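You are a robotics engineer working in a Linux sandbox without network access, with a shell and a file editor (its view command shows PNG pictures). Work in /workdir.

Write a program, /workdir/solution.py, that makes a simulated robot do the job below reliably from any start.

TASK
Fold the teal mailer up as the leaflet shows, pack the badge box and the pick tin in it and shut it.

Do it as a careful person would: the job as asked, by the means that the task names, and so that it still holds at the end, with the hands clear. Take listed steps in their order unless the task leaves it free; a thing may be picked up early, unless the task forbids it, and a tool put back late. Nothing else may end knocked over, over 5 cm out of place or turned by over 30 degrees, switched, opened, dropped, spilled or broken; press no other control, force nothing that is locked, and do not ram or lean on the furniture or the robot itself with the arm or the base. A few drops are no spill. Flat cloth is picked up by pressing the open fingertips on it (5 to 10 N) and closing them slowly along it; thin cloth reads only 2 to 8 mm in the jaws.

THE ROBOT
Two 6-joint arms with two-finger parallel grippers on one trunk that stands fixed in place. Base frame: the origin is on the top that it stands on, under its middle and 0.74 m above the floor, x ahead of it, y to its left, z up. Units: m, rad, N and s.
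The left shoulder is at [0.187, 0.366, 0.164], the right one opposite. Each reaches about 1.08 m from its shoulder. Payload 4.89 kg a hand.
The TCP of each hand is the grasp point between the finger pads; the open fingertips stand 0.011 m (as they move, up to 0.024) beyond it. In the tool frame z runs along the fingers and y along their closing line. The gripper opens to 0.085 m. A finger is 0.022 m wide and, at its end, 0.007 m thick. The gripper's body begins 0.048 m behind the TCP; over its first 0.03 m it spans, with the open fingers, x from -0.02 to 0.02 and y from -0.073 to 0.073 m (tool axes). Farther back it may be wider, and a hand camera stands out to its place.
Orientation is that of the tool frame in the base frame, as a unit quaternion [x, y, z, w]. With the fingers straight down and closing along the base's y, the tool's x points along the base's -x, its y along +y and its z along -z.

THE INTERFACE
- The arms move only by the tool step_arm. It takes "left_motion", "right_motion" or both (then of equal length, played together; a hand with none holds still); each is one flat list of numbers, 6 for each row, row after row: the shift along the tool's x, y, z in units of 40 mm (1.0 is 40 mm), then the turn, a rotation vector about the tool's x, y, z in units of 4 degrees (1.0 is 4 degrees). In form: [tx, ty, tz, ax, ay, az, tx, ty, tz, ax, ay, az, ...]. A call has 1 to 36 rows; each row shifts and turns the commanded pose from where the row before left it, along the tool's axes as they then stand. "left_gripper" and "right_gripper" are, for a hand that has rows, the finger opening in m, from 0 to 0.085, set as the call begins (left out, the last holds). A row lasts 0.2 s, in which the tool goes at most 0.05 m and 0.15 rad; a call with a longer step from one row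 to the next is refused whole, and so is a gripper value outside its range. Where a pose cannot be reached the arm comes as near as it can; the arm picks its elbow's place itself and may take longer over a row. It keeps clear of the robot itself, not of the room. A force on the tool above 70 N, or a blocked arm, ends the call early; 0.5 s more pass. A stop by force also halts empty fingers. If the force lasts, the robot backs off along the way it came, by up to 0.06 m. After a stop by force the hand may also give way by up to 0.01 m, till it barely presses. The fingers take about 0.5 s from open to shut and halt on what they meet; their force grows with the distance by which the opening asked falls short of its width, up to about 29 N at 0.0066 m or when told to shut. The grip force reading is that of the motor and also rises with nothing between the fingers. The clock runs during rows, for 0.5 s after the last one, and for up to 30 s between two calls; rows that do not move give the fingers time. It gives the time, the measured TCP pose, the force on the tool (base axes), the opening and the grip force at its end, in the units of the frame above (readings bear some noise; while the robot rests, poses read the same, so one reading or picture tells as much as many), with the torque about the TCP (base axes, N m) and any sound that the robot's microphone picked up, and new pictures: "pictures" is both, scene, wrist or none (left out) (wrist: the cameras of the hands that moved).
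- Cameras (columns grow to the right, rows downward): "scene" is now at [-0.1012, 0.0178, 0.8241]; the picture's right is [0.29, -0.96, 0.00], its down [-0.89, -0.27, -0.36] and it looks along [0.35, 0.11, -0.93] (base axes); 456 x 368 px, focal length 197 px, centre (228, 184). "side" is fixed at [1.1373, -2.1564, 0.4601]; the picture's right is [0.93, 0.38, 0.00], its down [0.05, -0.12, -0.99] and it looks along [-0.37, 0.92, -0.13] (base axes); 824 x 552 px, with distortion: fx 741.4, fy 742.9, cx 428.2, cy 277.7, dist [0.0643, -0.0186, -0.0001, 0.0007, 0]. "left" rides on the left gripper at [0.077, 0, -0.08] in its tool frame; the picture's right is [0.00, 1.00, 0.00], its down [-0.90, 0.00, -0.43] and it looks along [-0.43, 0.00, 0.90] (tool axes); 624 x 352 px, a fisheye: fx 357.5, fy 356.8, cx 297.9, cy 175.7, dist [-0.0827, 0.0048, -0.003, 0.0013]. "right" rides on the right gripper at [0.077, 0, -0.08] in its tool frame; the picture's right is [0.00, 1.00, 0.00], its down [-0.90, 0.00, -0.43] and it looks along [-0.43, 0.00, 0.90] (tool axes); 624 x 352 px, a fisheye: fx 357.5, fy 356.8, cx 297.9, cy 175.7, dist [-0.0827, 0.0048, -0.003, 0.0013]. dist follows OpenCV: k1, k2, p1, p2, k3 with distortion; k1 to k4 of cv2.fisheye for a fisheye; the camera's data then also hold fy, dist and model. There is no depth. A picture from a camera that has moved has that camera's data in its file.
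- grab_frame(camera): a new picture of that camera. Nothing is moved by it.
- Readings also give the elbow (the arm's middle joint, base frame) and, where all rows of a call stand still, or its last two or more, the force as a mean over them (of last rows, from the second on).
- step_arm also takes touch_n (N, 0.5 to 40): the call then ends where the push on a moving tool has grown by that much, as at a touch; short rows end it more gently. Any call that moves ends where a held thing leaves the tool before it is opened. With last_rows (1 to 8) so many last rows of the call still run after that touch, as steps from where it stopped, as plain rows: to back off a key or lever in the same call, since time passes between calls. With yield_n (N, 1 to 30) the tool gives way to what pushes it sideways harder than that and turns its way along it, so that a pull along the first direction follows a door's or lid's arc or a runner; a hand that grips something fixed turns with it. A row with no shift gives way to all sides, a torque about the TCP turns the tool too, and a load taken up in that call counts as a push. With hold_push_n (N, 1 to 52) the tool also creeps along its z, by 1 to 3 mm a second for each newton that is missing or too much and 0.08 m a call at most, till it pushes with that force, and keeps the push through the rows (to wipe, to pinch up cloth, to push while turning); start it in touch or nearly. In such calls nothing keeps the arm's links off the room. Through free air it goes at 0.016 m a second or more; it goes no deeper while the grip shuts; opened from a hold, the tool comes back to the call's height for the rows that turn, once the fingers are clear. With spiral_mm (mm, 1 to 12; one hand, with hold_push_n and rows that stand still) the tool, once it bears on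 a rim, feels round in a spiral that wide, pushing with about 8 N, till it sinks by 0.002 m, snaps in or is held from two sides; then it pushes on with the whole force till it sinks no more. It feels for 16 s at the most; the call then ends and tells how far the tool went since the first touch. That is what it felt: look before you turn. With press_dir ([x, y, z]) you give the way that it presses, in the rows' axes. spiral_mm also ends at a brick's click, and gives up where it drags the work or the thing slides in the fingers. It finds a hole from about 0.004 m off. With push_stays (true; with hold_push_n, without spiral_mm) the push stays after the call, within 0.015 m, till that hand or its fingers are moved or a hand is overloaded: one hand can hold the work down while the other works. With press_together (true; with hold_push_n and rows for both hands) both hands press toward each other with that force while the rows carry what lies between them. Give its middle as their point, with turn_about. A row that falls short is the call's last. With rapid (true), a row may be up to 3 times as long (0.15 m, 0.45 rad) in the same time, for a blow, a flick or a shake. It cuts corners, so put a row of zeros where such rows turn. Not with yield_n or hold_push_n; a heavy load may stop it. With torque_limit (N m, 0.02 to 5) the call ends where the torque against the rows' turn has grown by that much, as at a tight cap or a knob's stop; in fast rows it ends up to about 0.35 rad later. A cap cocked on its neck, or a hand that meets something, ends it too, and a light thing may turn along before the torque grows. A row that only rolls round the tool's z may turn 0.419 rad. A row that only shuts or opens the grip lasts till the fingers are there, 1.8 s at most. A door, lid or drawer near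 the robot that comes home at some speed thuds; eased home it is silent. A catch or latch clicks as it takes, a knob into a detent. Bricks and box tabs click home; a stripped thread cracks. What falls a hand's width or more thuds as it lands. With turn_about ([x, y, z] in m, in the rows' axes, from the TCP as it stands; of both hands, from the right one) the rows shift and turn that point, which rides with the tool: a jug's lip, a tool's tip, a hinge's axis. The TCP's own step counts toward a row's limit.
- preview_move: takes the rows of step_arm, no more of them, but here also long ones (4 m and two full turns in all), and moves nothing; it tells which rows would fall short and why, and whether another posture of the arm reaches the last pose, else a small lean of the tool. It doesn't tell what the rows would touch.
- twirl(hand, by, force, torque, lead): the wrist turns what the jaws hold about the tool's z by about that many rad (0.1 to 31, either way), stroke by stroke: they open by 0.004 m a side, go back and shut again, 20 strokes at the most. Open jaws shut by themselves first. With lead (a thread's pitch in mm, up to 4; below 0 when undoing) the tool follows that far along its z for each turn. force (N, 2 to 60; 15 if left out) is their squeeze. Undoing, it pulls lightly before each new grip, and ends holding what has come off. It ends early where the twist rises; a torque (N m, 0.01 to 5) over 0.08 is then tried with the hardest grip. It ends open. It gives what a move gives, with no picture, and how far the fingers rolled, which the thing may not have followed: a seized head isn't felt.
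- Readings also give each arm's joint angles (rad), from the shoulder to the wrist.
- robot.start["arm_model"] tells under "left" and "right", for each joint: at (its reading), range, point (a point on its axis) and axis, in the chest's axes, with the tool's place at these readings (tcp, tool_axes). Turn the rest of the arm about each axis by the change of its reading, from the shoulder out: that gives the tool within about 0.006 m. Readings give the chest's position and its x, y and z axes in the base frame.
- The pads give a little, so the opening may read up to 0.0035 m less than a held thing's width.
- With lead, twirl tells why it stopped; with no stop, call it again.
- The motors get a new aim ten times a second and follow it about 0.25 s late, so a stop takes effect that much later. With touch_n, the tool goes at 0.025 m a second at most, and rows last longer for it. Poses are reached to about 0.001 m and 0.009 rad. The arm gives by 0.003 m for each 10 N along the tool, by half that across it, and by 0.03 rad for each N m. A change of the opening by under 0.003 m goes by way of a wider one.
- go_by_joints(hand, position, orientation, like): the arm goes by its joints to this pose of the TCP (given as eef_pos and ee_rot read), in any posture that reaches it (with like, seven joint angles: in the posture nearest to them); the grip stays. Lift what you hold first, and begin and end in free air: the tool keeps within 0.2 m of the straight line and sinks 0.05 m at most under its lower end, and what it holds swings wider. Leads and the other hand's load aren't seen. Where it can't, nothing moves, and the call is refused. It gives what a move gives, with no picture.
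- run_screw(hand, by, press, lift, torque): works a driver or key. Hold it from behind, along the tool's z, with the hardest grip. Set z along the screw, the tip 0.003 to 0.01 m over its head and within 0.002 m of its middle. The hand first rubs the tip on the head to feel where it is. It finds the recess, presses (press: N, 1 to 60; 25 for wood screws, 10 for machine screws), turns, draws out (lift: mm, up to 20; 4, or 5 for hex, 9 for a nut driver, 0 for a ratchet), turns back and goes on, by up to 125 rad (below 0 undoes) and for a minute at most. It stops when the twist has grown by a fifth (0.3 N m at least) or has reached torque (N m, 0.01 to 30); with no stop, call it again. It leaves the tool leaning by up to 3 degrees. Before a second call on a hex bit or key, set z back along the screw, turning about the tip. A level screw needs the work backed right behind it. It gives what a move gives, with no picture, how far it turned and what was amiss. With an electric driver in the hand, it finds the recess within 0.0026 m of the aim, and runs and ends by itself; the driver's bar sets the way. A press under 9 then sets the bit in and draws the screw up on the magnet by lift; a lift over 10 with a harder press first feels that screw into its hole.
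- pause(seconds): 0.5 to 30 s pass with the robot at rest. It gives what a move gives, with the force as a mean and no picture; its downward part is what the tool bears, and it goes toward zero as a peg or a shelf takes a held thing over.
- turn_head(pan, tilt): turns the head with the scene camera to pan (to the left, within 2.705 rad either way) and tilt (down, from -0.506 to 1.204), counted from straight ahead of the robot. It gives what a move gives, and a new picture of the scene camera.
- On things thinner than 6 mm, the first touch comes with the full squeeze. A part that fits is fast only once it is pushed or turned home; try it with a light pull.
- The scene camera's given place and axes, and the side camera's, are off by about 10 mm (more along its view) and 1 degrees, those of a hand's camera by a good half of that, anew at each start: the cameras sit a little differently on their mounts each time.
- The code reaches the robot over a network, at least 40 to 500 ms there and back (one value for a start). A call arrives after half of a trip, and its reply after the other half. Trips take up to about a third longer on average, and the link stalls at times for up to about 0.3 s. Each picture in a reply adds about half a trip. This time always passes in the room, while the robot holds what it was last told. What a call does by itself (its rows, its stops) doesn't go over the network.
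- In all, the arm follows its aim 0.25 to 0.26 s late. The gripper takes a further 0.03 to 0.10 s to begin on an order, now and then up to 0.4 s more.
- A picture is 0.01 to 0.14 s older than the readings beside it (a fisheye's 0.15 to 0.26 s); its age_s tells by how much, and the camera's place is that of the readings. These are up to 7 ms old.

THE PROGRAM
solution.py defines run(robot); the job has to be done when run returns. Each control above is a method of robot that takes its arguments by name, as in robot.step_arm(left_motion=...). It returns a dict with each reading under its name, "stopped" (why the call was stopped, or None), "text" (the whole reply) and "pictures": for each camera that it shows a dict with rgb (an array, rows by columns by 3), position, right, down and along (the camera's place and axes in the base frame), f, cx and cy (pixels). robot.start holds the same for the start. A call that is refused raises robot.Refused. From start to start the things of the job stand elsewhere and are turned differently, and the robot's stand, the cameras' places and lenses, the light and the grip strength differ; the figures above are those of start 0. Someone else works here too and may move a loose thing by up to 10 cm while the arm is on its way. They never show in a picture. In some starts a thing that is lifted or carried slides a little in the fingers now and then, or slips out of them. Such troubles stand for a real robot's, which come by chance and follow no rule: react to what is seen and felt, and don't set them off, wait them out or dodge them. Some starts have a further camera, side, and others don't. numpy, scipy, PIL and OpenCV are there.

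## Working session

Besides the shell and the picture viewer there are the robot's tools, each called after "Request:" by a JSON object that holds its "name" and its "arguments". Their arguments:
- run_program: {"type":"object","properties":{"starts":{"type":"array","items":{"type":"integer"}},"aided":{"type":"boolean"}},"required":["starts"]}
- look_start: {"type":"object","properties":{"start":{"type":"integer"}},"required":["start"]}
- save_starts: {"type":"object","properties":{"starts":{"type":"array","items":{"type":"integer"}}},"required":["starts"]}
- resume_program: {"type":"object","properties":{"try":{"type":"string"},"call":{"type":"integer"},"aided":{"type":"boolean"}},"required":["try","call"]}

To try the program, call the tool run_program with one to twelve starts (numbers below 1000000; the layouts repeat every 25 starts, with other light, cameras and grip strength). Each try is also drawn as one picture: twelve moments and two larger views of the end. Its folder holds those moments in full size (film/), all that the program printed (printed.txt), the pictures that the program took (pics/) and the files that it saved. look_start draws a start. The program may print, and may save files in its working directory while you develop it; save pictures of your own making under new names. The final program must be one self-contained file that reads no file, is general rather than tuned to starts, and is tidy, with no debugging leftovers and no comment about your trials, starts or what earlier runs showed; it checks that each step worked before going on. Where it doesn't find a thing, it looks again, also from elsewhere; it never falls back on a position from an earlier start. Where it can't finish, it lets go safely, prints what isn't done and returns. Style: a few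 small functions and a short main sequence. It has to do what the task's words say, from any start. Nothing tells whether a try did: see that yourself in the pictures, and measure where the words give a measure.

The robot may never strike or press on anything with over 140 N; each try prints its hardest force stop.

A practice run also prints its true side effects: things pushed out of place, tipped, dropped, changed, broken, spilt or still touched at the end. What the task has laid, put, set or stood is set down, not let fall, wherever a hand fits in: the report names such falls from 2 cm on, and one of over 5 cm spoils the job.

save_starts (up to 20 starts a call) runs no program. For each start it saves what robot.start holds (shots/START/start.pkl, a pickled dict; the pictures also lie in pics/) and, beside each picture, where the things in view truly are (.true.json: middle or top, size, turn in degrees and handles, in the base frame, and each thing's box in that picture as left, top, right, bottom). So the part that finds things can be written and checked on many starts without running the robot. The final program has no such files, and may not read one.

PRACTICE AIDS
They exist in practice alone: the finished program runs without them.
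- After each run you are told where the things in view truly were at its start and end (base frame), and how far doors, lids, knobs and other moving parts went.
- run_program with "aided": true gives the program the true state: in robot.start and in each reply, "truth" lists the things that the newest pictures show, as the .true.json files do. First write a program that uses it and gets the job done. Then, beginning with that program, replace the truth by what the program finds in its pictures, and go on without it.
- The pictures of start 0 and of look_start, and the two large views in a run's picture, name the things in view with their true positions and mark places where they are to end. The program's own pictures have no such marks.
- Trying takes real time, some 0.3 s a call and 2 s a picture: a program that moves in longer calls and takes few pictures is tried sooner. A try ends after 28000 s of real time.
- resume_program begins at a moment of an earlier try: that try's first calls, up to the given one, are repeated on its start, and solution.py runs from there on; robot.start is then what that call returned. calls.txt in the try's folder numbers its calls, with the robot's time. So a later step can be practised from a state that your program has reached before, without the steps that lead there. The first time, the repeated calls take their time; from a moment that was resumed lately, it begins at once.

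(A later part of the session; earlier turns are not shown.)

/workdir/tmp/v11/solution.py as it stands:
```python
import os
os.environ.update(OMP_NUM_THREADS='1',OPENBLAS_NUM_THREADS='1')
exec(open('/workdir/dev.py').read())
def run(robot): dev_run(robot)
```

View /workdir/runs/089_start5002/film.png

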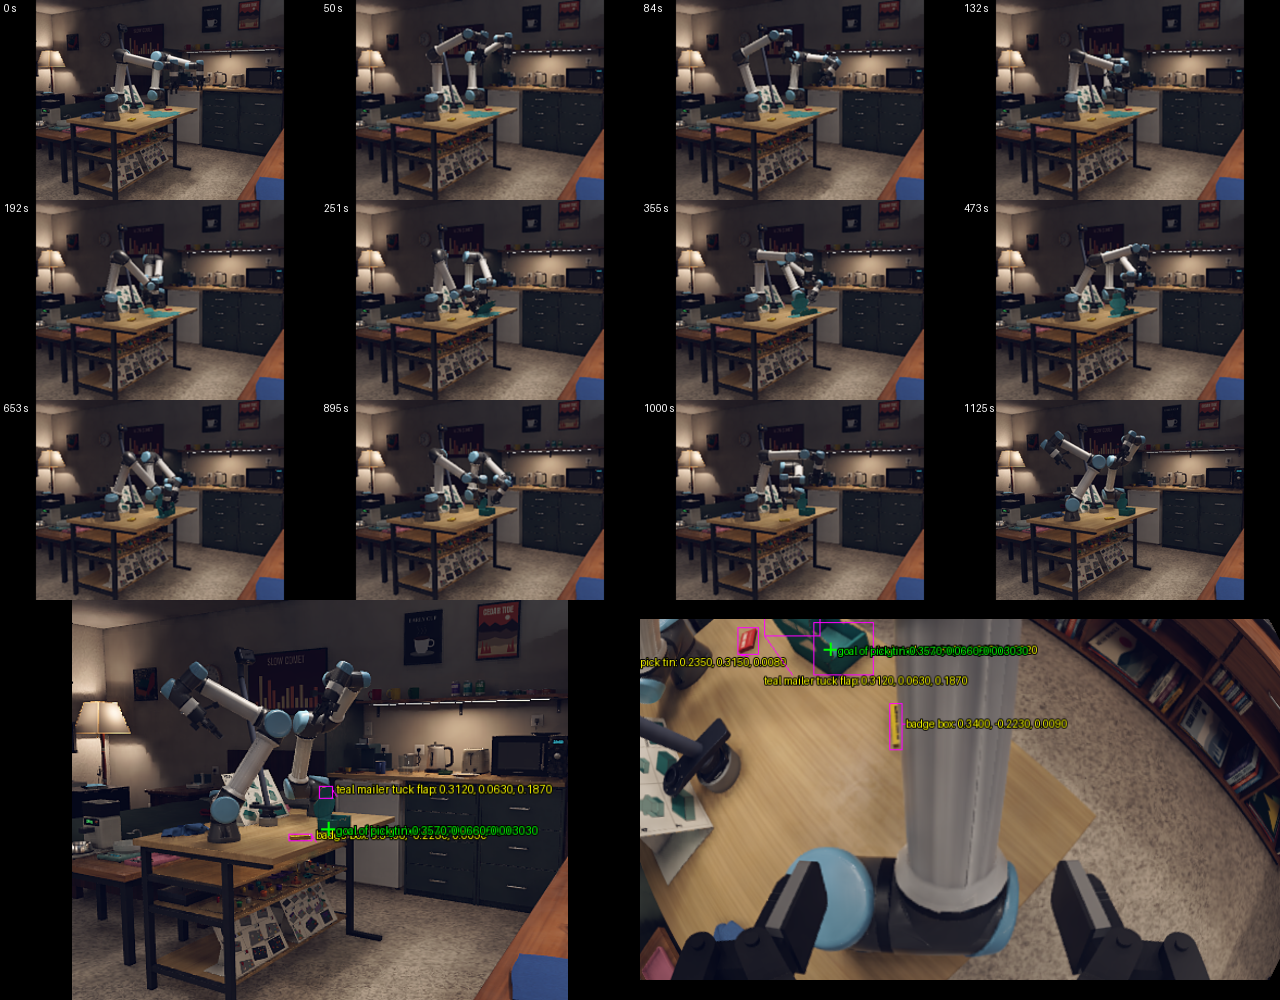

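```bash
cd /workdir; ls; wc -l *.py; cmp solution.py final.py && echo same; ls runs | tail -15
```

```text
build.py
dev.py
ed.py
eyes.py
final.py
job.py
kin.py
lab.py
layouts.py
lib0.py
mock.py
model.py
moves.py
pics
plan.py
rect.py
rig.py
rp.py
runs
sheet.py
shots
solution.py
start0
table.py
tmp
tops.py
vt.py
    21 build.py
   133 dev.py
     6 ed.py
   208 eyes.py
  1824 final.py
   342 job.py
    60 kin.py
    32 lab.py
    22 layouts.py
   109 lib0.py
    70 mock.py
    79 model.py
   498 moves.py
   174 plan.py
    38 rect.py
   287 rig.py
     9 rp.py
    16 sheet.py
  1824 solution.py
   124 table.py
    14 tops.py
    16 vt.py
  5906 total
same
088_start4016
088_start4021
088_start4023
089_start5002
089_start5003
089_start5005
089_start5007
089_start5009
089_start5010
089_start5011
089_start5017
089_start5018
089_start5019
089_start5020
089_start5024
```

```bash
cd /workdir; cat table.py
```

```text
CELL, CORNER = 0.01, np.array([-0.4, -1.0, 0])
GRID = CORNER + CELL * np.moveaxis(np.mgrid[:140, :200, :1], 0, -1)[:, :, 0]
WOOD = (0.18, 0.31)
ITEMS = {"badge box": (92, 50, 17), "pick tin": (75, 46, 16)}


def tint(rgb):
    """Colour without brightness: how much redder than green, and greener than blue."""
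    return -np.diff(np.log(rgb + 8), axis=-1)


def cells(points):
    index = np.int32(np.clip((points - CORNER) / CELL + 0.5, 0, np.array([*GRID.shape[:2], 1]) - 1))
    return index[..., 0], index[..., 1]


def votes(views, images, points):
    """For each point, the sum of what the views show there."""
    return sum(read(image, view.project(points)) for view, image in zip(views, images))


def table_masks(views):
    """For the views of one camera, where they show bare wood, and where paper (1) or something else (-1)."""
    tints = [tint(view.rgb) for view in views]
    stand = GRID[(abs(GRID - [0.1, 0, 0]) < [0.13, 0.5, 1]).all(-1)]
    near = np.vstack([read(t, view.project(stand)) for view, t in zip(views, tints)])
    wood, bare, paper = np.median(np.vstack([WOOD, near[(abs(near - WOOD) < 0.12).all(-1)]]), 0), [], []
    for view, off in zip(views, tints - wood):
        bare.append(view.open * (abs(off) < [0.08, 0.12]).all(-1))
        pale = ((off < [-0.04, -0.13]) & (off > [-0.3, -0.45])).all(-1) & (view.rgb[..., 1] > 40)
        pale = cv2.morphologyEx(np.uint8(pale), cv2.MORPH_OPEN, np.ones((5, 5)))
        pale = cv2.morphologyEx(pale, cv2.MORPH_CLOSE, np.ones((35, 35)))
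        drawn = cv2.blur(np.float32(pale & (view.teal > 0.04)) * view.open, (71, 71)) > 0.04
        worth = np.select([bare[-1] > 0, drawn & (view.rgb[..., 1] > 40), pale > 0], [-1, 1, 0.1], -0.7)
        paper.append(cv2.GaussianBlur(view.open * worth, (0, 0), 2))
    return bare, paper


def tent(along, across):
    """Points on the leaflet, which stands like a tent (mm)."""
    x, y = np.mgrid[-210:210:along * 1j, -1:1:across * 1j].reshape(2, -1)
    return np.column_stack([x, np.interp(y, (-1, 0, 1), (-88, 40, 96)), 265 * (1 - abs(y))])


def leaflet_in(views, paper, centres):
    """Where the leaflet covers most paper in the views, given places where it may stand; or None."""
    small, points = [image[::4, ::4] for image in paper], tent(7, 7)

    def cover(place):
        outlines = [cv2.convexHull(np.int32(view.project(Frame(*place).point(points)) * 4)) for view in views]
        return sum(image[cv2.fillConvexPoly(np.zeros(image.shape, np.uint8), outline, 1, shift=4) > 0].sum()
                   for image, outline in zip(small, outlines))

    def climbed(place):
        for size in (1, 1, 1, 1, 0.5, 0.5, 0.5, 0.25, 0.25, 0.12):
            for step in np.diag([0.02, 0.02, 8]) * size:
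                place = max((place, place + step, place - step), key=cover)
        return place

    if not len(centres):
        return None
    fits = lambda yaw: votes(views, paper, Frame(0, 0, yaw).point(points * 0.93) + centres[:, None]).sum(1)
    starts = sorted((np.r_[centres[fits(yaw).argmax(), :2], yaw] for yaw in range(0, 360, 15)), key=cover)
    best = max(map(climbed, starts[-4:]), key=cover)
    return Frame(*best) if cover(best) > 400 else None


class Table:
    """The table top as both hands' views show it: its extent, the leaflet, and what else covers it."""

    def __init__(self, left, right):
        views, (bare, paper) = left + right, (a + b for a, b in zip(table_masks(left), table_masks(right)))
        wood = ndimage.binary_opening(votes(views, bare, GRID) > 0.5, iterations=2)
        card = votes(views, [view.open * (view.teal > 0.2) for view in views], GRID) > 0.1
        labels, _ = ndimage.label(ndimage.binary_closing(wood | card, iterations=2))
        corners = cv2.findNonZero(np.uint8(wood & (labels == np.bincount(labels[wood]).argmax())))
        top = cv2.fillConvexPoly(np.zeros(wood.shape, np.uint8), cv2.convexHull(corners), 1) > 0
        self.inset, self.rim, self.shown = ndimage.distance_transform_edt(top) * CELL, None, (views, bare)
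        likely = top & (votes(views, paper, GRID + 0.13 * UP) > 0.1)
        self.leaflet = leaflet_in(views, paper, GRID[::3, ::3][likely[::3, ::3]])
        self.tall = self.leaflet.point(tent(13, 15)) if self.leaflet else np.zeros((0, 3))
        seen = votes(views, [view.open for view in views], GRID) > 0.9
        self.covered = ndimage.binary_opening((self.inset > 0.025) & seen & ~wood & ~card, iterations=2)
        teal = ndimage.uniform_filter(top * votes(views, [view.open * (view.teal > 0.25) for view in views], GRID), 25)
        self.tealest = GRID[np.unravel_index(teal.argmax(), teal.shape)]

    def trace_rim(self):
        """Outline the top exactly, by where most views show wood; the cameras must be calibrated."""
        (views, bare), points = self.shown, np.vstack([GRID[self.inset > 0] + CELL * shift for shift in np.arange(-0.4, 0.5, 0.2)])
        points[:, 2] = 0
        sure = votes(views, bare, points) > 0.6 * votes(views, [view.open for view in views], points) + 0.1
        self.rim = cv2.convexHull(np.float32(points[sure, :2]))

    def forget(self, places):
        """Count the table as bare around some places."""
        for place in places:
            self.covered &= np.linalg.norm(GRID - place.origin, axis=-1) > 0.08

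    def clutter(self, items):
        """Points on everything but the mailer, given where the items now lie."""
        points = [self.tall, GRID[::2, ::2][self.covered[::2, ::2]] + 0.03 * UP]
        for name, frame in items.items():
            length, width, height = ITEMS[name]
            points.append(frame.point(np.mgrid[-0.5:0.5:5j, -0.5:0.5:3j, 1:2].reshape(3, -1).T * [length, width, height]))
        return np.vstack(points)


def item_in(view, name, table, centre, radius, floor=0):
    """Where an item lies, within a radius of a point, on something so many mm high; None unless it shows whole."""
    length, width, height = ITEMS[name]
    step, count = radius / 150, 150
    offsets = np.moveaxis(np.mgrid[-count:count + 1, -count:count + 1, :1], 0, -1)[:, :, 0]
    points = centre * [1, 1, 0] + offsets * step + UP * (floor + 0.7 * height) / 1000
    pixels = view.project(points)
    red, yellow = np.moveaxis(tint(read(view.rgb, pixels)), -1, 0)
    colour = (yellow > 0.65) & (red < 0.4) if name == "badge box" else (red > 0.62) & (yellow > -0.12)
    colour = ndimage.binary_closing(colour & (table.inset[cells(points)] > 0), iterations=int(0.005 / step) + 1)
    labels, _ = ndimage.label(colour)
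    for number in 1 + np.flatnonzero(np.bincount(labels.ravel())[1:] * step ** 2 > 0.4e-6 * length * width):
        (row, column), size, angle = cv2.minAreaRect(np.float32(np.argwhere(labels == number)))
        extra = np.sort(size)[::-1] * step * 1000 - [length, width]
        if (extra > -8).all() and (extra < 22).all() and view.sees(pixels[labels == number]).mean() > 0.7:
            return Frame(*centre[:2] + (np.array([row, column]) - count) * step, angle + 90 * (size[0] < size[1]))
    return None
```

```bash
cd /workdir; cat job.py
```

```text
OWN_LINKS = [i for i in range(len(LINK_RADII)) if i not in (7, 8, 12)]
SURVEY = [((0.58, 0.25), 180), ((0.22, 0.12), 30), ((0.22, 0.45), 0), ((0.50, 0.55), 120), ((0.05, 0.20), -20)]
ASTRAY = np.arange(-0.132, 0.133, 0.012), np.arange(-40, 41, 5)
TRIES = {"slide": 14, "pack": 10}


class Lookout(Rig):
    """The robot, and what its hand cameras have shown of the mailer and of the things around it."""

    def __init__(self, robot):
        super().__init__(robot)
        self.fix, self.table, self.shape, self.items = np.zeros(12), None, None, {}

    def obstacles(self, but=None):
        """Points on the mailer and on everything else, but for one item."""
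        clutter = self.table.clutter({name: frame for name, frame in self.items.items() if name != but})
        return np.vstack([clutter, self.shape.frame.point(surface(self.shape.angles))])

    def view(self, hand):
        links = np.vstack([self.links(hand)[OWN_LINKS], self.links(opposite(hand)), POST])
        radii, fix = np.r_[LINK_RADII[OWN_LINKS], LINK_RADII, POST_RADII], self.fix.reshape(2, 6)[HANDS.index(hand)]
        return View(self.robot.grab_frame(camera=hand)["pictures"][hand], fix, links, radii)

    def views(self, hands=HANDS):
        self.pause(0.5)
        return [self.view(hand) for hand in hands]

    def vantage(self, hand, others, target, azimuth, lean, distance):
        """The clear viewpoint nearest to a wanted one: how far off it is, its pose, and the arm's links there."""
        arm, offs = self.arms[hand], np.array(list(itertools.product(range(-180, 180, 15), (0, -15, 15, -30), (0, 0.09))))
        poses = [viewpoint(target, azimuth + a, lean + b, distance + c) for a, b, c in offs]
        q = arm.joints(*map(np.array, zip(*poses)))
        cost = abs(offs) @ [1, 1.2, 200] + 25 * q[:, 0] + 5e3 * np.maximum(0.028 - self.room(hand, q, OPEN, others), 0)
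        return cost.min(), poses[cost.argmin()], capsules(arm, q[cost.argmin()], OPEN)

    def watch(self, *wishes):
        """Pictures by both hands, from as near to two wanted viewpoints as they can get."""
        def choice(first, second, one, two):
            cost, pose, links = self.vantage(first, self.drawn_up(second), *one)
            more, other, _ = self.vantage(second, links, *two)
            return cost + more, {first: (pose, OPEN), second: (other, OPEN)}

        choices = [choice(*hands, *order) for hands in (HANDS, HANDS[::-1]) for order in (wishes, wishes[::-1])]
        for _, goals in sorted(choices, key=lambda choice: choice[0]):
            with suppress(Stuck):
                self.arrange(goals)
                break
        return self.views()

    def watch_from(self, azimuths, target, lean, distance):
        self.things = self.obstacles()
        return self.watch(*((target, azimuth, lean, distance) for azimuth in azimuths))

    def glance(self, hand):
        """Pictures all round a raised wrist, taken without swinging the shoulder into what is not yet seen."""
        arm, views = self.arms[hand], []
        q = arm.joints(*self.aim[hand])
        for wrist, roll in ((65, np.degrees(q[5])), (50, np.copysign(145, q[5])), (50, -np.copysign(145, q[5]))):
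            goal = np.r_[q[0], np.radians([0, 65, wrist, 90, roll])]
            if self.travel(hand, np.linspace(q, goal, 120), posed(arm, goal), OPEN):
                raise Stuck(f"the {hand} arm cannot be raised")
            q, views = goal, views + self.views([hand])
        return views

    def survey(self):
        """Find the table, the leaflet, the flat blank and the items."""
        seen = {hand: self.glance(hand) for hand in HANDS}
        tall, above = Table(*seen.values()).tall, GRID[::5, ::5].reshape(-1, 3) + 0.27 * UP
        away = np.all([np.hypot(*(above - arm.base).T[:2]) > 0.34 for arm in self.arms.values()], 0)
        self.things = np.vstack([tall, above[away]])
        self.fence(tall)
        for number, ((x, y), azimuth) in enumerate(SURVEY):
            views = self.watch(*((np.array([x, side * y, 0]), side * azimuth, -3, 0.62) for side in (1, -1)))
            seen = {hand: seen[hand] + [view] for hand, view in zip(HANDS, views)}
            if number and self.take_stock(seen):
                return
        raise Stuck("the mailer and the two items were not all found")

    def take_stock(self, seen):
        self.table, views = Table(*seen.values()), sum(seen.values(), [])
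        guess = Frame(*self.table.tealest[:2], 0), dict.fromkeys(CREASES, 0)
        self.shape = Shape(*guess).sought(views, np.arange(-0.12, 0.121, 0.015), np.arange(0, 360, 8)).refined(views)
        for name in ITEMS:
            places = (item_in(view, name, self.table, np.array([0.3, 0, 0]), 0.8) for view in views[::-1])
            place = next(filter(None, places), None)
            self.items |= {name: place} if place else {}
        self.table.forget(self.items.values())
        self.fence(self.table.tall)
        return len(self.items) == len(ITEMS) and sum(self.shape.matches(view, 8)[3].sum() for view in views) > 300

    def calibrate(self):
        """Learn how the cameras sit on the hands, from the flat blank seen from all sides."""
        for _ in range(3):
            views = []
            for azimuth, lean, distance in ((45, -10, 0.45), (135, 15, 0.33), (90, -10, 0.33), (0, 15, 0.45)):
                target = self.shape.frame.point((0, 50, 0)) + 0.08 * heading(X, azimuth + np.copysign(75, lean), Y)
                views += self.watch_from((azimuth, azimuth + 180), target, lean, distance)
            self.shape = self.shape.sought(views[-2:], np.arange(-0.12, 0.121, 0.012), np.arange(-40, 41, 5))
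            self.shape = self.shape.refined(views).refined(views, fix=self.fix)
            if all(self.shape.shows_in([view], 0.8) for view in views):
                return self.table.trace_rim()
        raise Stuck("the blank could not be measured")

    def look(self, expected=None, changed=()):
        """Measure how the mailer lies and is folded, given how it should by now and which creases were worked."""
        guesses, views, seen = [self.shape] + [expected] * bool(expected), [], False
        self.shape = guesses[-1]
        for lean, turn, distance in ((26, 0, 0.45), (12, 50, 0.48), (26, -50, 0.42)):
            frame, angles = self.shape.frame, self.shape.angles
            target = frame.point((surface(angles).mean(0) + surface(angles, changed or PANELS).mean(0)) / 2)
            views = views * seen + self.watch_from(frame.yaw + turn - np.array([133, 47]), target, lean, distance)
            seen = self.measure(views, guesses, changed)
            if seen and all(self.shape.evidence(views, name) > 10 for name in changed[:1] if name != "back"):
                break
        if not seen:
            raise Stuck("the mailer could not be measured")
        self.items |= {name: place for name, last in self.items.items() for view in views
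                       if (place := item_in(view, name, self.table, last.origin, 0.18))}

    def measure(self, views, guesses, changed):
        """Fit guesses to the views; if they fit badly, allow that the mailer was moved, then that its lid was bent."""
        best = None
        for moved, creases in ((False, changed), (True, changed), (True, list(dict.fromkeys([*changed, "back", "lid", "tuck"])))):
            starts = [guess.sought(views, *ASTRAY) if moved else guess for guess in guesses]
            shape = max((start.fitted(views, creases) for start in starts), key=lambda shape: shape.score(views))
            if best is None or shape.score(views) > best.score(views) + 10:
                best = shape
            if best.shows_in(views, 0.78):
                break
        if best.shows_in(views, 0.65):
            self.shape = best
        return self.shape is best

    def search(self, name, centre):
        """Where an item lies near a point, looked for from straight above; or None."""
        for azimuth, distance, radius in ((90, 0.42, 0.2), (0, 0.55, 0.35), (45, 0.65, 0.7)):
            for view in self.watch_from((azimuth, azimuth + 180), centre * [1, 1, 0], -15, distance):
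                place = item_in(view, name, self.table, centre, radius)
                if place:
                    return place
        return None


class Job(Lookout):
    """Folds, packs and shuts the mailer, step by step from what the cameras show."""

    def __init__(self, robot):
        super().__init__(robot)
        self.done, self.setbacks, self.packed, self.tabs = [], [], [], {1: 0, -1: 0}

    def play(self, hand, stroke, frame):
        how, way = dict(stroke.how), stroke.way(frame)
        settle, feel, dwell, carry, relative = (how.pop(key, False) for key in ("settle", "feel", "dwell", "carry", "relative"))
        if relative:
            self.aim[hand] = way[0]
        if "press_dir" in how:
            how["press_dir"] = (how["press_dir"] @ stroke.poses[0][1]).tolist()
        for _ in range(4):
            why = self.follow(hand, way, stroke.gap, **how)
            if carry or "held thing" not in (why or ""):
                break
            way = way[np.argmin([np.linalg.norm(p - self.aim[hand][0]) for p, _ in way]):]
        if feel is not None and feel != bool(why):
            raise Stuck(f"the {hand} hand stopped: {why}" if why else f"the {hand} hand felt nothing")
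        if relative and np.linalg.norm(self.pose(hand)[0] - way[-1][0]) > 0.015:
            raise Stuck(f"the {hand} hand slid off")
        if settle:
            self.settle(hand)
        if dwell:
            self.pause(dwell)

    def hover(self, goals):
        self.arrange(goals)
        for hand in goals:
            self.settle(hand)

    def perform(self, move):
        """Carry out a move on the mailer, with the other hand holding it down or waiting aside."""
        frame, self.things = self.shape.frame, self.obstacles()
        _, hand, plan, pose = move.cast(self.arms, frame, self.table.clutter(self.items))
        other = opposite(hand)
        hold = move.holds and hold_strokes(*pose, frame.local(self.arms[other].base))
        self.hover({hand: plan[0].start(frame), other: hold[0].start(frame) if hold else (pose, self.gap[other])})
        if not self.shape.stays_in(self.views([hand, other] if hold else [hand])):
            raise Stuck("the mailer has been moved")
        for stroke in hold or ():
            self.play(other, stroke, frame)
        for stroke in plan:
            if hold and self.pose(other)[0][2] < hold[-1].way(frame)[-1][0][2] - 0.013:
                raise Stuck(f"the {other} hand has lost its hold on the mailer")
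            self.play(hand, stroke, frame)
        if hold:
            self.follow(other, hold[0].way(frame)[:1], step=0.03)
            self.aim[other] = self.pose(other)

    def recover(self, why):
        """Set down what is carried, let go and lift both hands clear."""
        print("Breaking off:", why)
        if self.laden and self.holds(self.laden):
            p, R = self.aim[self.laden]
            self.follow(self.laden, [(p * [1, 1, 0] + 0.018 * UP, R)], touch_n=5)
        self.laden = None
        self.setbacks += self.done[-1:]
        for hand in sorted(HANDS, key=lambda hand: np.linalg.norm(self.force(hand)) > 30):
            self.aim[hand] = p, R = self.pose(hand)
            if self.last[hand + "_finger_gap"] > self.gap[hand] + 0.0012:
                self.wait(hand, 3, min(self.last[hand + "_finger_gap"] + 0.016, OPEN))
            if p[2] < 0.3:
                self.follow(hand, [(p + UP * np.clip(0.16 - p[2], 0.03, 0.09), R)], step=0.015)

    def reach_for(self, name, move, hand):
        """Hover over an item until it lies where the hand expects it. Returns the strokes of a move on it."""
        for _ in range(4):
            place, self.things = self.items[name], self.obstacles(name)
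            plan = move.cast(self.arms, place, self.things, [hand])[2]
            if plan is None:
                break
            self.hover({hand: plan[0].start(place)})
            seen = item_in(*self.views([hand]), name, self.table, place.origin, 0.1) or self.search(name, place.origin)
            if seen is None:
                break
            self.items[name] = Frame(*seen.origin[:2], place.yaw + (seen.yaw - place.yaw + 90) % 180 - 90)
            if np.linalg.norm(seen.origin - place.origin) < 0.02:
                if np.linalg.norm(self.aim[hand][0] - plan[0].start(place)[0][0]) > 0.005:
                    self.hover({hand: plan[0].start(self.items[name])})
                return plan
        raise Stuck(f"the {name} is not where the hand can pick it up")

    def holds(self, hand):
        return 0.002 < self.last[hand + "_finger_gap"] - self.gap[hand] < 0.013

    def carry(self, name, hand, pick, put, goal):
        """Pick an item up and set it down at a goal."""
        for stroke in self.reach_for(name, pick, hand):
            self.laden = hand if "carry" in stroke.how else None
            self.play(hand, stroke, self.items[name])
        plan = put.cast(self.arms, goal, self.table.tall, [hand])[2]
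        if self.holds(hand):
            self.hover({hand: plan[0].start(goal)})
        if not self.holds(hand):
            raise Stuck(f"the {name} has slipped out of the fingers")
        for stroke in plan:
            self.play(hand, stroke, goal)
        self.laden = None

    def locate(self, name, hand):
        """Find an item again that a hand has worked on."""
        place = self.search(name, self.aim[hand][0]) or self.search(name, self.items[name].origin)
        if place is None:
            raise Stuck(f"the {name} cannot be found")
        return place

    def draw_out(self, name, hand, move):
        """Drag an item to where it is easier to pick up."""
        try:
            for stroke in self.reach_for(name, move, hand):
                self.play(hand, stroke, self.items[name])
        except Stuck as why:
            self.recover(why)
        self.items[name] = self.locate(name, hand)
        self.look()

    def pack(self, planner):
        """Take the next item toward the box, and see where it then lies."""
        name, floor = min(self.items), 3 + sum(ITEMS[name][2] for name in self.packed)
        hand, pick, put, goal = planner.transfer(name, floor, self.random)
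        try:
            self.carry(name, hand, pick, put, goal)
            place = item_in(*self.views([hand]), name, self.table, goal.origin, 0.1, floor * (goal is planner.frame))
        except Stuck as why:
            place = self.recover(why)
        self.items[name] = place or self.locate(name, hand)
        self.look()
        if (abs(self.shape.frame.local(self.items[name].origin)[:2]) < [50, 32]).all():
            self.packed.append(name)
            del self.items[name]

    def work(self, move, goal, gives):
        """Carry out a move that should take the mailer to a goal or fold it, and see what came of it."""
        clicks, setbacks = self.clicks, len(self.setbacks)
        try:
            self.perform(move)
        except Stuck as why:
            self.recover(why)
        for side in (1, -1):
            if "top" + mark(side) in gives:
                looked_square = sum(self.shape.angles[name + mark(side)] for name in WALL) > 255
                self.tabs[side] += self.clicks - clicks + (looked_square and len(self.setbacks) == setbacks)
                if self.tabs[side] < 2:
                    gives = {name + mark(side): angle for name, angle in zip(WALL, (86, 41, 66))}
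        angles = self.shape.angles | gives
        self.look(Shape(goal, angles), [name for name in gives if name in loose(angles) and gives[name] > 15])

    def doubt(self, crease, most):
        """Take a flap that is hard to see, and may have been dragged along, to be folded no further than so much."""
        self.shape = Shape(self.shape.frame, self.shape.angles | {crease: min(self.shape.angles[crease], most)})

    def begin(self, step):
        if self.done.count(step) >= TRIES.get(step, 8):
            raise Stuck(f"the step '{step}' does not succeed")
        print("Step:", step)
        self.done.append(step)

    def advance(self):
        """Do the next step, or move the mailer or an item to where it can be done."""
        frame = self.shape.frame
        planner = Planner(self.arms, self.table, self.items, frame, self.shape.angles)
        steps = planner.prospects(frame, 0.0015)
        step, trip = next(iter(steps), None), None
        stalled = any(self.setbacks.count(name) > 1 for name in steps)
        if pending(self.shape.angles, self.items) == ["pack"] and "drag" not in self.done[-3:]:
            drag = (stalled or not planner.can_pick(frame, 0.0015)) and planner.drag(min(self.items))
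            if drag:
                self.begin("drag")
                self.setbacks.clear()
                return self.draw_out(min(self.items), *drag)
        if not steps or stalled or list(steps) == ["tuck"] and not self.done:
            trip, self.setbacks = planner.relocation(self.random, 0.6 if stalled else 0.2), []
        if not trip and not steps:
            raise Stuck("there is no place for the mailer where the arms can work on it")
        step = "slide" if trip else step
        self.begin(step)
        if trip:
            self.work(*trip, {})
        elif step == "pack":
            self.pack(planner)
        else:
            self.work(steps[step][0], frame, RECIPES[step][1])
        ear = "front ear" + step[-1]
        if step[:-1] in ("back ear", "wall") and ear in loose(self.shape.angles):
            self.doubt(ear, 70)

    def run(self):
        try:
            self.survey()
            self.calibrate()
            while pending(self.shape.angles, self.items):
                self.advance()
            print("The mailer is folded, packed and shut.")
        except Exception as why:
            self.recover(why)
            print("Not done:", ", ".join(pending(self.shape.angles, self.items)) if self.shape else "all", "and what follows.")
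```

```bash
cd /workdir; cat runs/089_start5002/printed.txt; ls runs/089_start5002/pics | tail -40; tail -60 runs/089_start5002/calls.txt | cut -c1-200
```

```text
Step: tuck
Step: back
Step: front
Step: back ear+
Step: front ear+
Step: slide
Step: back ear-
Step: front ear-
Step: wall+
Step: wall+
Step: wall-
Step: wall-
Step: pack
Step: pack
Breaking off: the badge box has slipped out of the fingers
Breaking off: the badge box cannot be found
Not done: pack and what follows.
478_left.json
478_left.png
503_left.json
503_left.png
504_right.json
504_right.png
512_left.json
512_left.png
528_left.json
528_left.png
534_left.json
534_left.png
535_right.json
535_right.png
542_left.json
542_left.png
556_left.json
556_left.png
557_right.json
557_right.png
564_left.json
564_left.png
565_right.json
565_right.png
570_left.json
570_left.png
571_right.json
571_right.png
575_left.json
575_left.png
576_right.json
576_right.png
582_left.json
582_left.png
583_right.json
583_right.png
589_left.json
589_left.png
590_right.json
590_right.png
479 976.9 s grab_frame
480 981.2 s step_arm
481 982.4 s step_arm
482 990.3 s step_arm
483 991.4 s step_arm
484 992.6 s pause
485 992.9 s grab_frame
486 993.2 s grab_frame
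487 999.7 s step_arm
488 1007.6 s step_arm
489 1009.4 s step_arm
490 1010.3 s step_arm
491 1011.5 s pause
492 1011.7 s grab_frame
493 1012.9 s step_arm
494 1014.5 s step_arm
495 1015.5 s step_arm
496 1016.4 s step_arm
497 1018.4 s step_arm
498 1019.7 s step_arm
499 1020.8 s step_arm
500 1022.5 s step_arm
501 1024.1 s step_arm
502 1031.6 s step_arm
503 1033.4 s step_arm
504 1038.0 s step_arm
505 1039.2 s pause
506 1039.4 s grab_frame
507 1039.8 s grab_frame
508 1047.0 s step_arm
509 1050.8 s step_arm
510 1058.7 s step_arm
511 1060.0 s step_arm
512 1061.2 s pause
513 1061.5 s grab_frame
514 1061.8 s grab_frame
515 1070.2 s step_arm
516 1071.5 s step_arm
517 1076.4 s step_arm
518 1077.6 s pause
519 1077.8 s grab_frame
520 1078.2 s grab_frame
521 1080.9 s step_arm
522 1083.6 s step_arm
523 1085.0 s pause
524 1085.2 s grab_frame
525 1085.6 s grab_frame
526 1092.7 s step_arm
527 1096.4 s step_arm
528 1104.5 s step_arm
529 1105.8 s step_arm
530 1107.1 s pause
531 1107.3 s grab_frame
532 1107.6 s grab_frame
533 1115.9 s step_arm
534 1118.0 s step_arm
535 1123.0 s step_arm
536 1124.2 s pause
537 1124.4 s grab_frame
538 1124.8 s grab_frame
```

```bash
cd /workdir; cat eyes.py; cat lab.py; cat ed.py; cat build.py
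```

```text
CAMERA, GAZE = np.array([0.077, 0, -0.08]), unit([-0.32, 0, 0.95])


def viewpoint(target, azimuth, lean, distance):
    """The pose in which a hand's camera sees a point from a side, clear of the fingers."""
    side = heading(X, azimuth, Y)
    R = attitude(side, lean * side)
    return target - R @ (distance * GAZE + CAMERA), R


class View:
    """A hand camera's picture. fix corrects the camera's place (mm) and axes (degrees); links hide parts of it."""

    def __init__(self, picture, fix, links, radii):
        self.picture, self.fix = picture, fix
        self.rgb = cv2.GaussianBlur(picture["rgb"].astype(np.float32), (0, 0), 0.7)
        red, green, blue = cv2.split(self.rgb)
        self.greener = green - red
        self.teal = np.clip((green - red - np.maximum(0, blue - green)) / (green + 10), -0.2, 0.7)
        hidden, (eye, axes) = np.zeros(red.shape, np.uint8), self.camera()
        for (a, b), radius in zip(links, radii):
            line = np.linspace(a, b, int(np.linalg.norm(b - a) / radius * 3) + 2)
            for pixel, way in zip(self.project(line), line - eye):
                if way @ axes[:, 2] > max(radius, 0.4 * np.linalg.norm(way)):
                    size = picture["f"] * (radius + 0.004) / np.linalg.norm(way)
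                    cv2.circle(hidden, np.int32(pixel).tolist(), int(1.1 * size) + 2, 1, -1)
        self.open = np.float32(1 - hidden)
        self.card = (np.float32(self.teal > 0.25) - 0.5) * self.open

    def camera(self):
        axes = np.column_stack([self.picture[key] for key in ("right", "down", "along")])
        return self.picture["position"] + axes @ self.fix[:3] / 1000, axes @ turned(self.fix[3:], 1)

    def project(self, points):
        lens, (eye, axes) = self.picture, self.camera()
        q = (points - eye) @ axes
        off = np.hypot(q[..., :1], q[..., 1:2]) + 1e-12
        angle = np.minimum(np.arctan2(off, q[..., 2:]), 1.25)
        scale = angle * np.polyval([*lens["dist"][3::-1], 1], angle ** 2) / off
        return q[..., :2] * scale * [lens["f"], lens["fy"]] + [lens["cx"], lens["cy"]]

    def sees(self, pixels):
        return read(self.open, pixels) > 0.99


def read(image, pixels):
    """Values of an image at any array of pixel places."""
    channels = image[None] if image.ndim == 2 else np.moveaxis(image, -1, 0)
    values = [ndimage.map_coordinates(c, [pixels[..., 1], pixels[..., 0]], order=1) for c in channels]
    return values[0] if image.ndim == 2 else np.stack(values, -1)


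def chart():
    """A map of the flat blank with each panel's number, in half millimetres, and points along the panels' edges."""
    numbers, edges = np.full((1200, 1200), -1, np.int16), []
    for number, (*_, outline) in enumerate(PANELS.values()):
        corners = np.array(outline, np.float32)
        cv2.fillPoly(numbers, [np.int32(corners[:, ::-1] * 32 + 9600)], number, shift=4)
        for a, b in zip(corners, np.roll(corners, -1, 0)):
            count = int(np.linalg.norm(b - a) / 7 + 0.5)
            out = np.sign(cv2.contourArea(corners, True)) * unit([b[1] - a[1], a[0] - b[0]])
            edges += [(number, *(a + (b - a) * (i + 0.5) / count), *out) for i in range(count)]
    edges = np.array(edges)
    beyond = np.int32((edges[:, 1:3] + 0.9 * edges[:, 3:]) * 2 + 600.5)
    return numbers, np.int32(edges[:, 0]), edges[:, 1:3], edges[:, 3:], numbers[tuple(beyond.T)] < 0


NUMBERS, EDGE_PANEL, EDGE_POINT, EDGE_OUT, EDGE_CUT = chart()


class Shape:
    """The mailer as it lies and is folded, for comparing with pictures."""

    def __init__(self, frame, angles):
        self.frame, self.angles = frame, angles
        R, t = (np.array(v) for v in zip(*placed(angles).values()))
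        self.R, self.t = frame.R @ R, frame.point(t)

    def faces(self, eye):
        """The origins of those faces of the panels that are turned to the eye."""
        return self.t + 0.0015 * self.R[:, :, 2] * np.sign(dot(eye - self.t, self.R[:, :, 2]))[:, None]

    def edges(self, eye):
        return self.faces(eye)[EDGE_PANEL] + np.einsum("nij,nj->ni", self.R[EDGE_PANEL, :, :2], EDGE_POINT) / 1000

    def depths(self, eye, points):
        """How far from the eye the ray to each point meets each panel."""
        start = np.einsum("pi,pij->pj", eye - self.faces(eye), self.R)[:, None]
        rays = unit(points - eye) @ self.R
        far = -start[..., 2] / (rays[..., 2] + 1e-12)
        cell = np.int32(np.clip((start + far[..., None] * rays)[..., :2] * 2000 + 600.5, 0, 1199))
        return np.where((NUMBERS[cell[..., 0], cell[..., 1]] == np.arange(len(PANELS))[:, None]) & (far > 0), far, 9)

    def outline(self, view):
        """The edge points at which teal should end in a view: their numbers, pixels and outward directions,
        and for a bare cut edge in front of more card, how many pixels further out teal should be back."""
        eye, R = view.camera()[0], self.R[EDGE_PANEL, :, :2]
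        points, out = self.edges(eye), np.einsum("nij,nj->ni", R, EDGE_OUT)
        ray, far = unit(points - eye), np.linalg.norm(points - eye, axis=1)
        side = unit(np.cross(ray, np.einsum("nij,nj->ni", R, EDGE_OUT[:, ::-1] * [-1, 1])))
        pixel = far / view.picture["f"]
        side *= (pixel * np.sign(dot(side, out)))[:, None]
        within, beyond = self.depths(eye, points - 2.5 * side), self.depths(eye, points + 2 * side).min(0)
        cut, pixels = -0.003 * dot(ray, out) / pixel, view.project(points)
        cut_shows = EDGE_CUT & (cut > 1.5) & (beyond > far)
        shown = np.flatnonzero((within.argmin(0) == EDGE_PANEL) & (within.min(0) < 9)
                               & ((beyond == 9) | cut_shows) & view.sees(pixels))
        resumes = np.where(beyond < 9, cut + 2.5, -1.5)
        return shown, pixels[shown], unit(view.project(points + side) - pixels + 1e-9)[shown], resumes[shown]

    def matches(self, view, reach):
        """For each outline point, how many pixels further out teal really ends, and how clearly (0 to 1)."""
        shown, pixels, out, resumes = self.outline(view)
        steps = np.arange(-reach - 1.5, reach + 1.6, 0.5)
        line = pixels[:, None] + steps[:, None] * out[:, None]
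        teal, greener = read(view.teal, line), read(view.greener, line)
        drop = np.maximum(teal[:, :-6] - teal[:, 6:], 0) * (teal[:, :-6] > 0.2) * view.sees(line[:, 6:])
        drop *= read(view.teal, line[:, 3:-3] + (resumes[:, None] * out)[:, None]) > 0.2
        best = (drop * (1 - 0.5 * (steps[3:-3] / reach) ** 2)).argmax(1)
        weight = np.maximum(greener[:, :-6] - greener[:, 6:], 1e-3) ** 3 * (abs(np.arange(drop.shape[1]) - best[:, None]) <= 4)
        offset = weight @ steps[3:-3] / weight.sum(1)
        clear = np.clip((drop[np.arange(len(best)), best] - 0.12) / 0.18, 0, 1)
        telling = (resumes < 0) | (clear > 0)
        return tuple(values[telling] for values in (shown, pixels + offset[:, None] * out, out, clear))

    def agreement(self, views, reach=1.5):
        """For each outline point in the views, whether teal ends there."""
        return np.concatenate([self.matches(view, reach)[3] for view in views])

    def cover(self, view):
        """Half of how many more teal pixels than others the shape covers in a view."""
        inside = np.zeros(view.card.shape, np.uint8)
        for R, t, (*_, outline) in zip(self.R, self.t, PANELS.values()):
            cv2.fillPoly(inside, [np.int32(16 * view.project(t + outline @ R[:, :2].T / 1000))], 1, shift=4)
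        return view.card[inside > 0].sum()

    def score(self, views):
        return (self.agreement(views) - 0.5).sum() + sum(map(self.cover, views)) / 25

    def shows_in(self, views, share, reach=1.5):
        agreement = self.agreement(views, reach)
        return len(agreement) > 30 and agreement.mean() > share

    def stays_in(self, views):
        """Whether the views show the mailer where this shape has it."""
        new = self.refined(views, unsure(self.angles))
        corners = [(x, y, 0) for x in (-83, 83) for y in (-52, 52)]
        return new.shows_in(views, 0.45, 5) and np.abs(new.frame.point(corners) - self.frame.point(corners)).max() < 0.0055

    def refined(self, views, creases=(), fix=np.zeros(0), reaches=(12, 8, 5, 3, 3, 2)):
        """The nearest shape whose edges lie on those in the views; a camera's fix is adjusted in place."""
        def shape(x):
            fix[:] = x[3 + len(creases):]
            return Shape(Frame(x[0] / 1000, x[1] / 1000, x[2]), self.angles | dict(zip(creases, x[3:].tolist())))

        def misses(x):
            new = shape(x)
            return np.concatenate([dot(view.project(new.edges(view.camera()[0])[shown]) - goal, out)
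                                   for view, (shown, goal, out, _) in zip(views, found)])

        x = np.r_[self.frame.origin[:2] * 1000, self.frame.yaw, [self.angles.get(name, 0) for name in creases], fix]
        prior = np.r_[x[:len(x) - len(fix)], 0 * fix]
        firm = np.r_[[30] * 3, [4] * len(creases), np.resize([3] * 3 + [0.3] * 3, len(fix))] ** -2.0
        for reach in reaches:
            found = [shape(x).matches(view, reach) for view in views]
            clear, miss, step = np.concatenate([f[3] for f in found]), misses(x), 0 * x
            slope = np.column_stack([misses(x + d) - miss for d in np.eye(len(x)) * 0.02]) / 0.02
            for spread in np.linspace(reach / 2, max(reach / 4, 0.7), 5):
                weighted = slope.T * clear / (1 + ((miss + slope @ step) / spread) ** 2) ** 2
                step = -np.linalg.solve(weighted @ slope + np.diag(firm), weighted @ miss + firm * (x - prior))
            x = x + step
        return shape(x)

    def scanned(self, views, crease):
        """The best shape among those that have a crease at any angle where it can rest."""
        upright = crease in ("front", "back") and self.angles[crease] > 58
        least, cost = (46, 0.2) if upright else (-11 if "ear" in crease else 1, 0.03)
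        most = 184 - round(self.angles["back"]) if crease == "lid" else 112 if crease[:-1] in ("inner", "wing") else 100
        shapes = (Shape(self.frame, self.angles | {crease: a}) for a in range(least, most, 3))
        return max(shapes, key=lambda new: new.score(views) - cost * abs(new.angles[crease] - self.angles[crease]))

    def evidence(self, views, panel):
        """How many points on a panel's edges the views bear out."""
        found = [self.matches(view, 1.5) for view in views]
        return sum(clear[EDGE_PANEL[shown] == list(PANELS).index(panel)].sum() for shown, _, _, clear in found)

    def sought(self, views, shifts, turns):
        """The shape moved to where it covers most teal, among so many shifts (m) and turns (degrees)."""
        points, best = surface(self.angles)[::2], (-np.inf, None)
        middle = self.frame.point(points.mean(0) * [1, 1, 0])
        shifts = np.array(list(itertools.product(shifts, shifts, [0])))
        images = [cv2.GaussianBlur(view.card, (0, 0), 3) for view in views]
        for yaw in self.frame.yaw + turns:
            spun = Frame(0, 0, yaw).point(points)
            origins = middle - spun.mean(0) * [1, 1, 0] + shifts
            cover = sum(read(image, view.project(spun + origins[:, None])).sum(1) for view, image in zip(views, images))
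            if cover.max() > best[0]:
                best = cover.max(), Frame(*origins[cover.argmax(), :2], yaw)
        return Shape(best[1], self.angles)

    def fitted(self, views, changed):
        """The shape that the views show, given one near it and the creases that may stand anywhere."""
        walls, fits = [name for name in ("front", "back") if name in unsure(self.angles) and name not in changed], []
        for shape in (self, self.refined(views)):
            for crease in (*walls, *changed):
                shape = shape.scanned(views, crease)
            fits.append(shape.refined(views, unsure(shape.angles, changed), reaches=(8, 5, 3, 3, 2)))
        return max(fits, key=lambda new: new.score(views))
import itertools, cv2, time, pickle
from scipy import ndimage
from functools import partial
from contextlib import suppress
exec(compile(open('/workdir/final.py').read(),'final.py','exec'))
np.set_printoptions(precision=3,suppress=True,linewidth=200)
_st=pickle.load(open('/workdir/shots/4/start.pkl','rb'))
ARMS={h:Arm(_st['arm_model'][h],np.array(_st['chest position'])) for h in HANDS}
FLAT=dict.fromkeys(CREASES,0)
def fv(v,k=0): return '('+' '.join(f'{x:.{k}f}' for x in v)+')'
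def xyy(f): return (*f.origin[:2],f.yaw)
def ff(f): return f'({f.origin[0]:.3f} {f.origin[1]:.3f} {(f.yaw+180)%360-180:.0f})'
def why(move,frame,plans=None):
    for h in HANDS:
        for i,(p,R,gap) in enumerate(move.keys):
            if plans and i not in plans: continue
            A=ARMS[h]; q=A.joints(frame.point(p*1000),frame.R@R); L=capsules(A,q,gap); card=move.standing
            lim=np.minimum(q-A.range[:,0],A.range[:,1]-q); low=(L[...,2].min(-1)-LINK_RADII)[:,BULKY].min(-1); cd=clear_of(L[:,3:8],LINK_RADII[3:8],frame.point(card[card[:,2]>70]))
            print(h,i,'nan',np.isnan(q).any(1).sum(),'lim',np.degrees(np.nanmin(lim,0)).round(),'jump',np.degrees(np.nanmax(abs(np.diff(q,axis=0)))).round(),'post %.0f own %.0f low %.0f@%d card %.0f'%(1000*np.nanmin(apart(L[:,2:],LINK_RADII[2:],POST,POST_RADII)),1000*np.nanmin(apart(L[:,6:],LINK_RADII[6:],L[:,:3],LINK_RADII[:3])),1000*np.nanmin(low),np.nanargmin(low),1000*np.nanmin(cd)))
EARS=FLAT|{'front':75,'back':75,'lid':3,'tuck':12}|{w+' ear'+m:86 for w in('front','back') for m in'+-'}
def pairs(move,frame,top=3):
    out=[]
    for h in HANDS:
        o=ARMS[opposite(h)]; p,R=move.holds.tcp; qo=o.joints(frame.point(p*1000),frame.R@R); Lo=capsules(o,qo,0); fo=freedom(o,qo,Lo)
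        for i,(p,R,gap) in enumerate(move.keys):
            A=ARMS[h]; q=A.joints(frame.point(p*1000),frame.R@R); L=capsules(A,q,gap)
            if freedom(A,q,L).min()<0: continue
            for j in np.flatnonzero(fo>0):
                d=apart(L[:,2:],LINK_RADII[2:],Lo[j,2:],LINK_RADII[2:]); k=d.argmin()
                c=min(((apart(L[k,a:a+1],LINK_RADII[a:a+1],Lo[j,b:b+1],LINK_RADII[b:b+1]),a,b) for a in range(2,13) for b in range(2,13)))
                out.append((round(1000*d.min()),h,i,'key',k,fv(p[k]*1000),'caps',c[1:],'hold',fv(move.holds.poses[j][0]),fv(move.holds.poses[j][1][:,0],1),fv(-move.holds.poses[j][1][:2,2],2),round(1000*fo[j])))
    for o in sorted(out,reverse=True)[:top]: print(*o)
def sub(f,*pairs):
    s=open(f).read()
    for a,b in zip(pairs[::2],pairs[1::2]):
        assert s.count(a)==1,(f,a,s.count(a))
        s=s.replace(a,b)
    open(f,'w').write(s)
head='''"""Folds the teal mailer up, packs the badge box and the pick tin in it and shuts it.

The hand cameras measure where the mailer lies and how far each crease is folded. From that the next step of the
leaflet is chosen; one hand does it while the other holds the card down, and the mailer is measured again.
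"""
import itertools
import os
from contextlib import suppress
from functools import partial

os.environ.setdefault("OPENBLAS_NUM_THREADS", "1")  # the matrices are small, so more threads only cost time

import cv2
import numpy as np
from scipy import ndimage
from scipy.spatial.transform import Rotation
'''
parts=[('kin','Arm geometry'),('rig','Moving the arms clear of everything'),('model',"The mailer's shape"),('moves','Strokes and moves on the mailer and the items'),
('eyes','Measuring the mailer in pictures'),('table','The table and what stands on it'),('plan','Choosing steps and places'),('job','The job')]
text=head+''.join(f'\n\n# {t}\n\n'+open(f'/workdir/{f}.py').read() for f,t in parts)+'\n\ndef run(robot):\n    Job(robot).run()\n'
open('/workdir/final.py','w').write(text)
```

```bash
cd /workdir; python - <<'E'
import cv2,numpy as np,glob
fs=['534_left','535_right','542_left','556_left','557_right','564_left','565_right','570_left','571_right','575_left','576_right','582_left','583_right','589_left','590_right']
ims=[]
for f in fs:
    im=cv2.imread(f'runs/089_start5002/pics/{f}.png'); im=cv2.resize(im,(468,264)); cv2.putText(im,f,(5,20),0,0.6,(0,0,255),2); ims.append(im)
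cv2.imwrite('tmp/m.png',np.vstack([np.hstack(ims[i:i+3]) for i in range(0,15,3)]))
E
```

```text
(no output)
```

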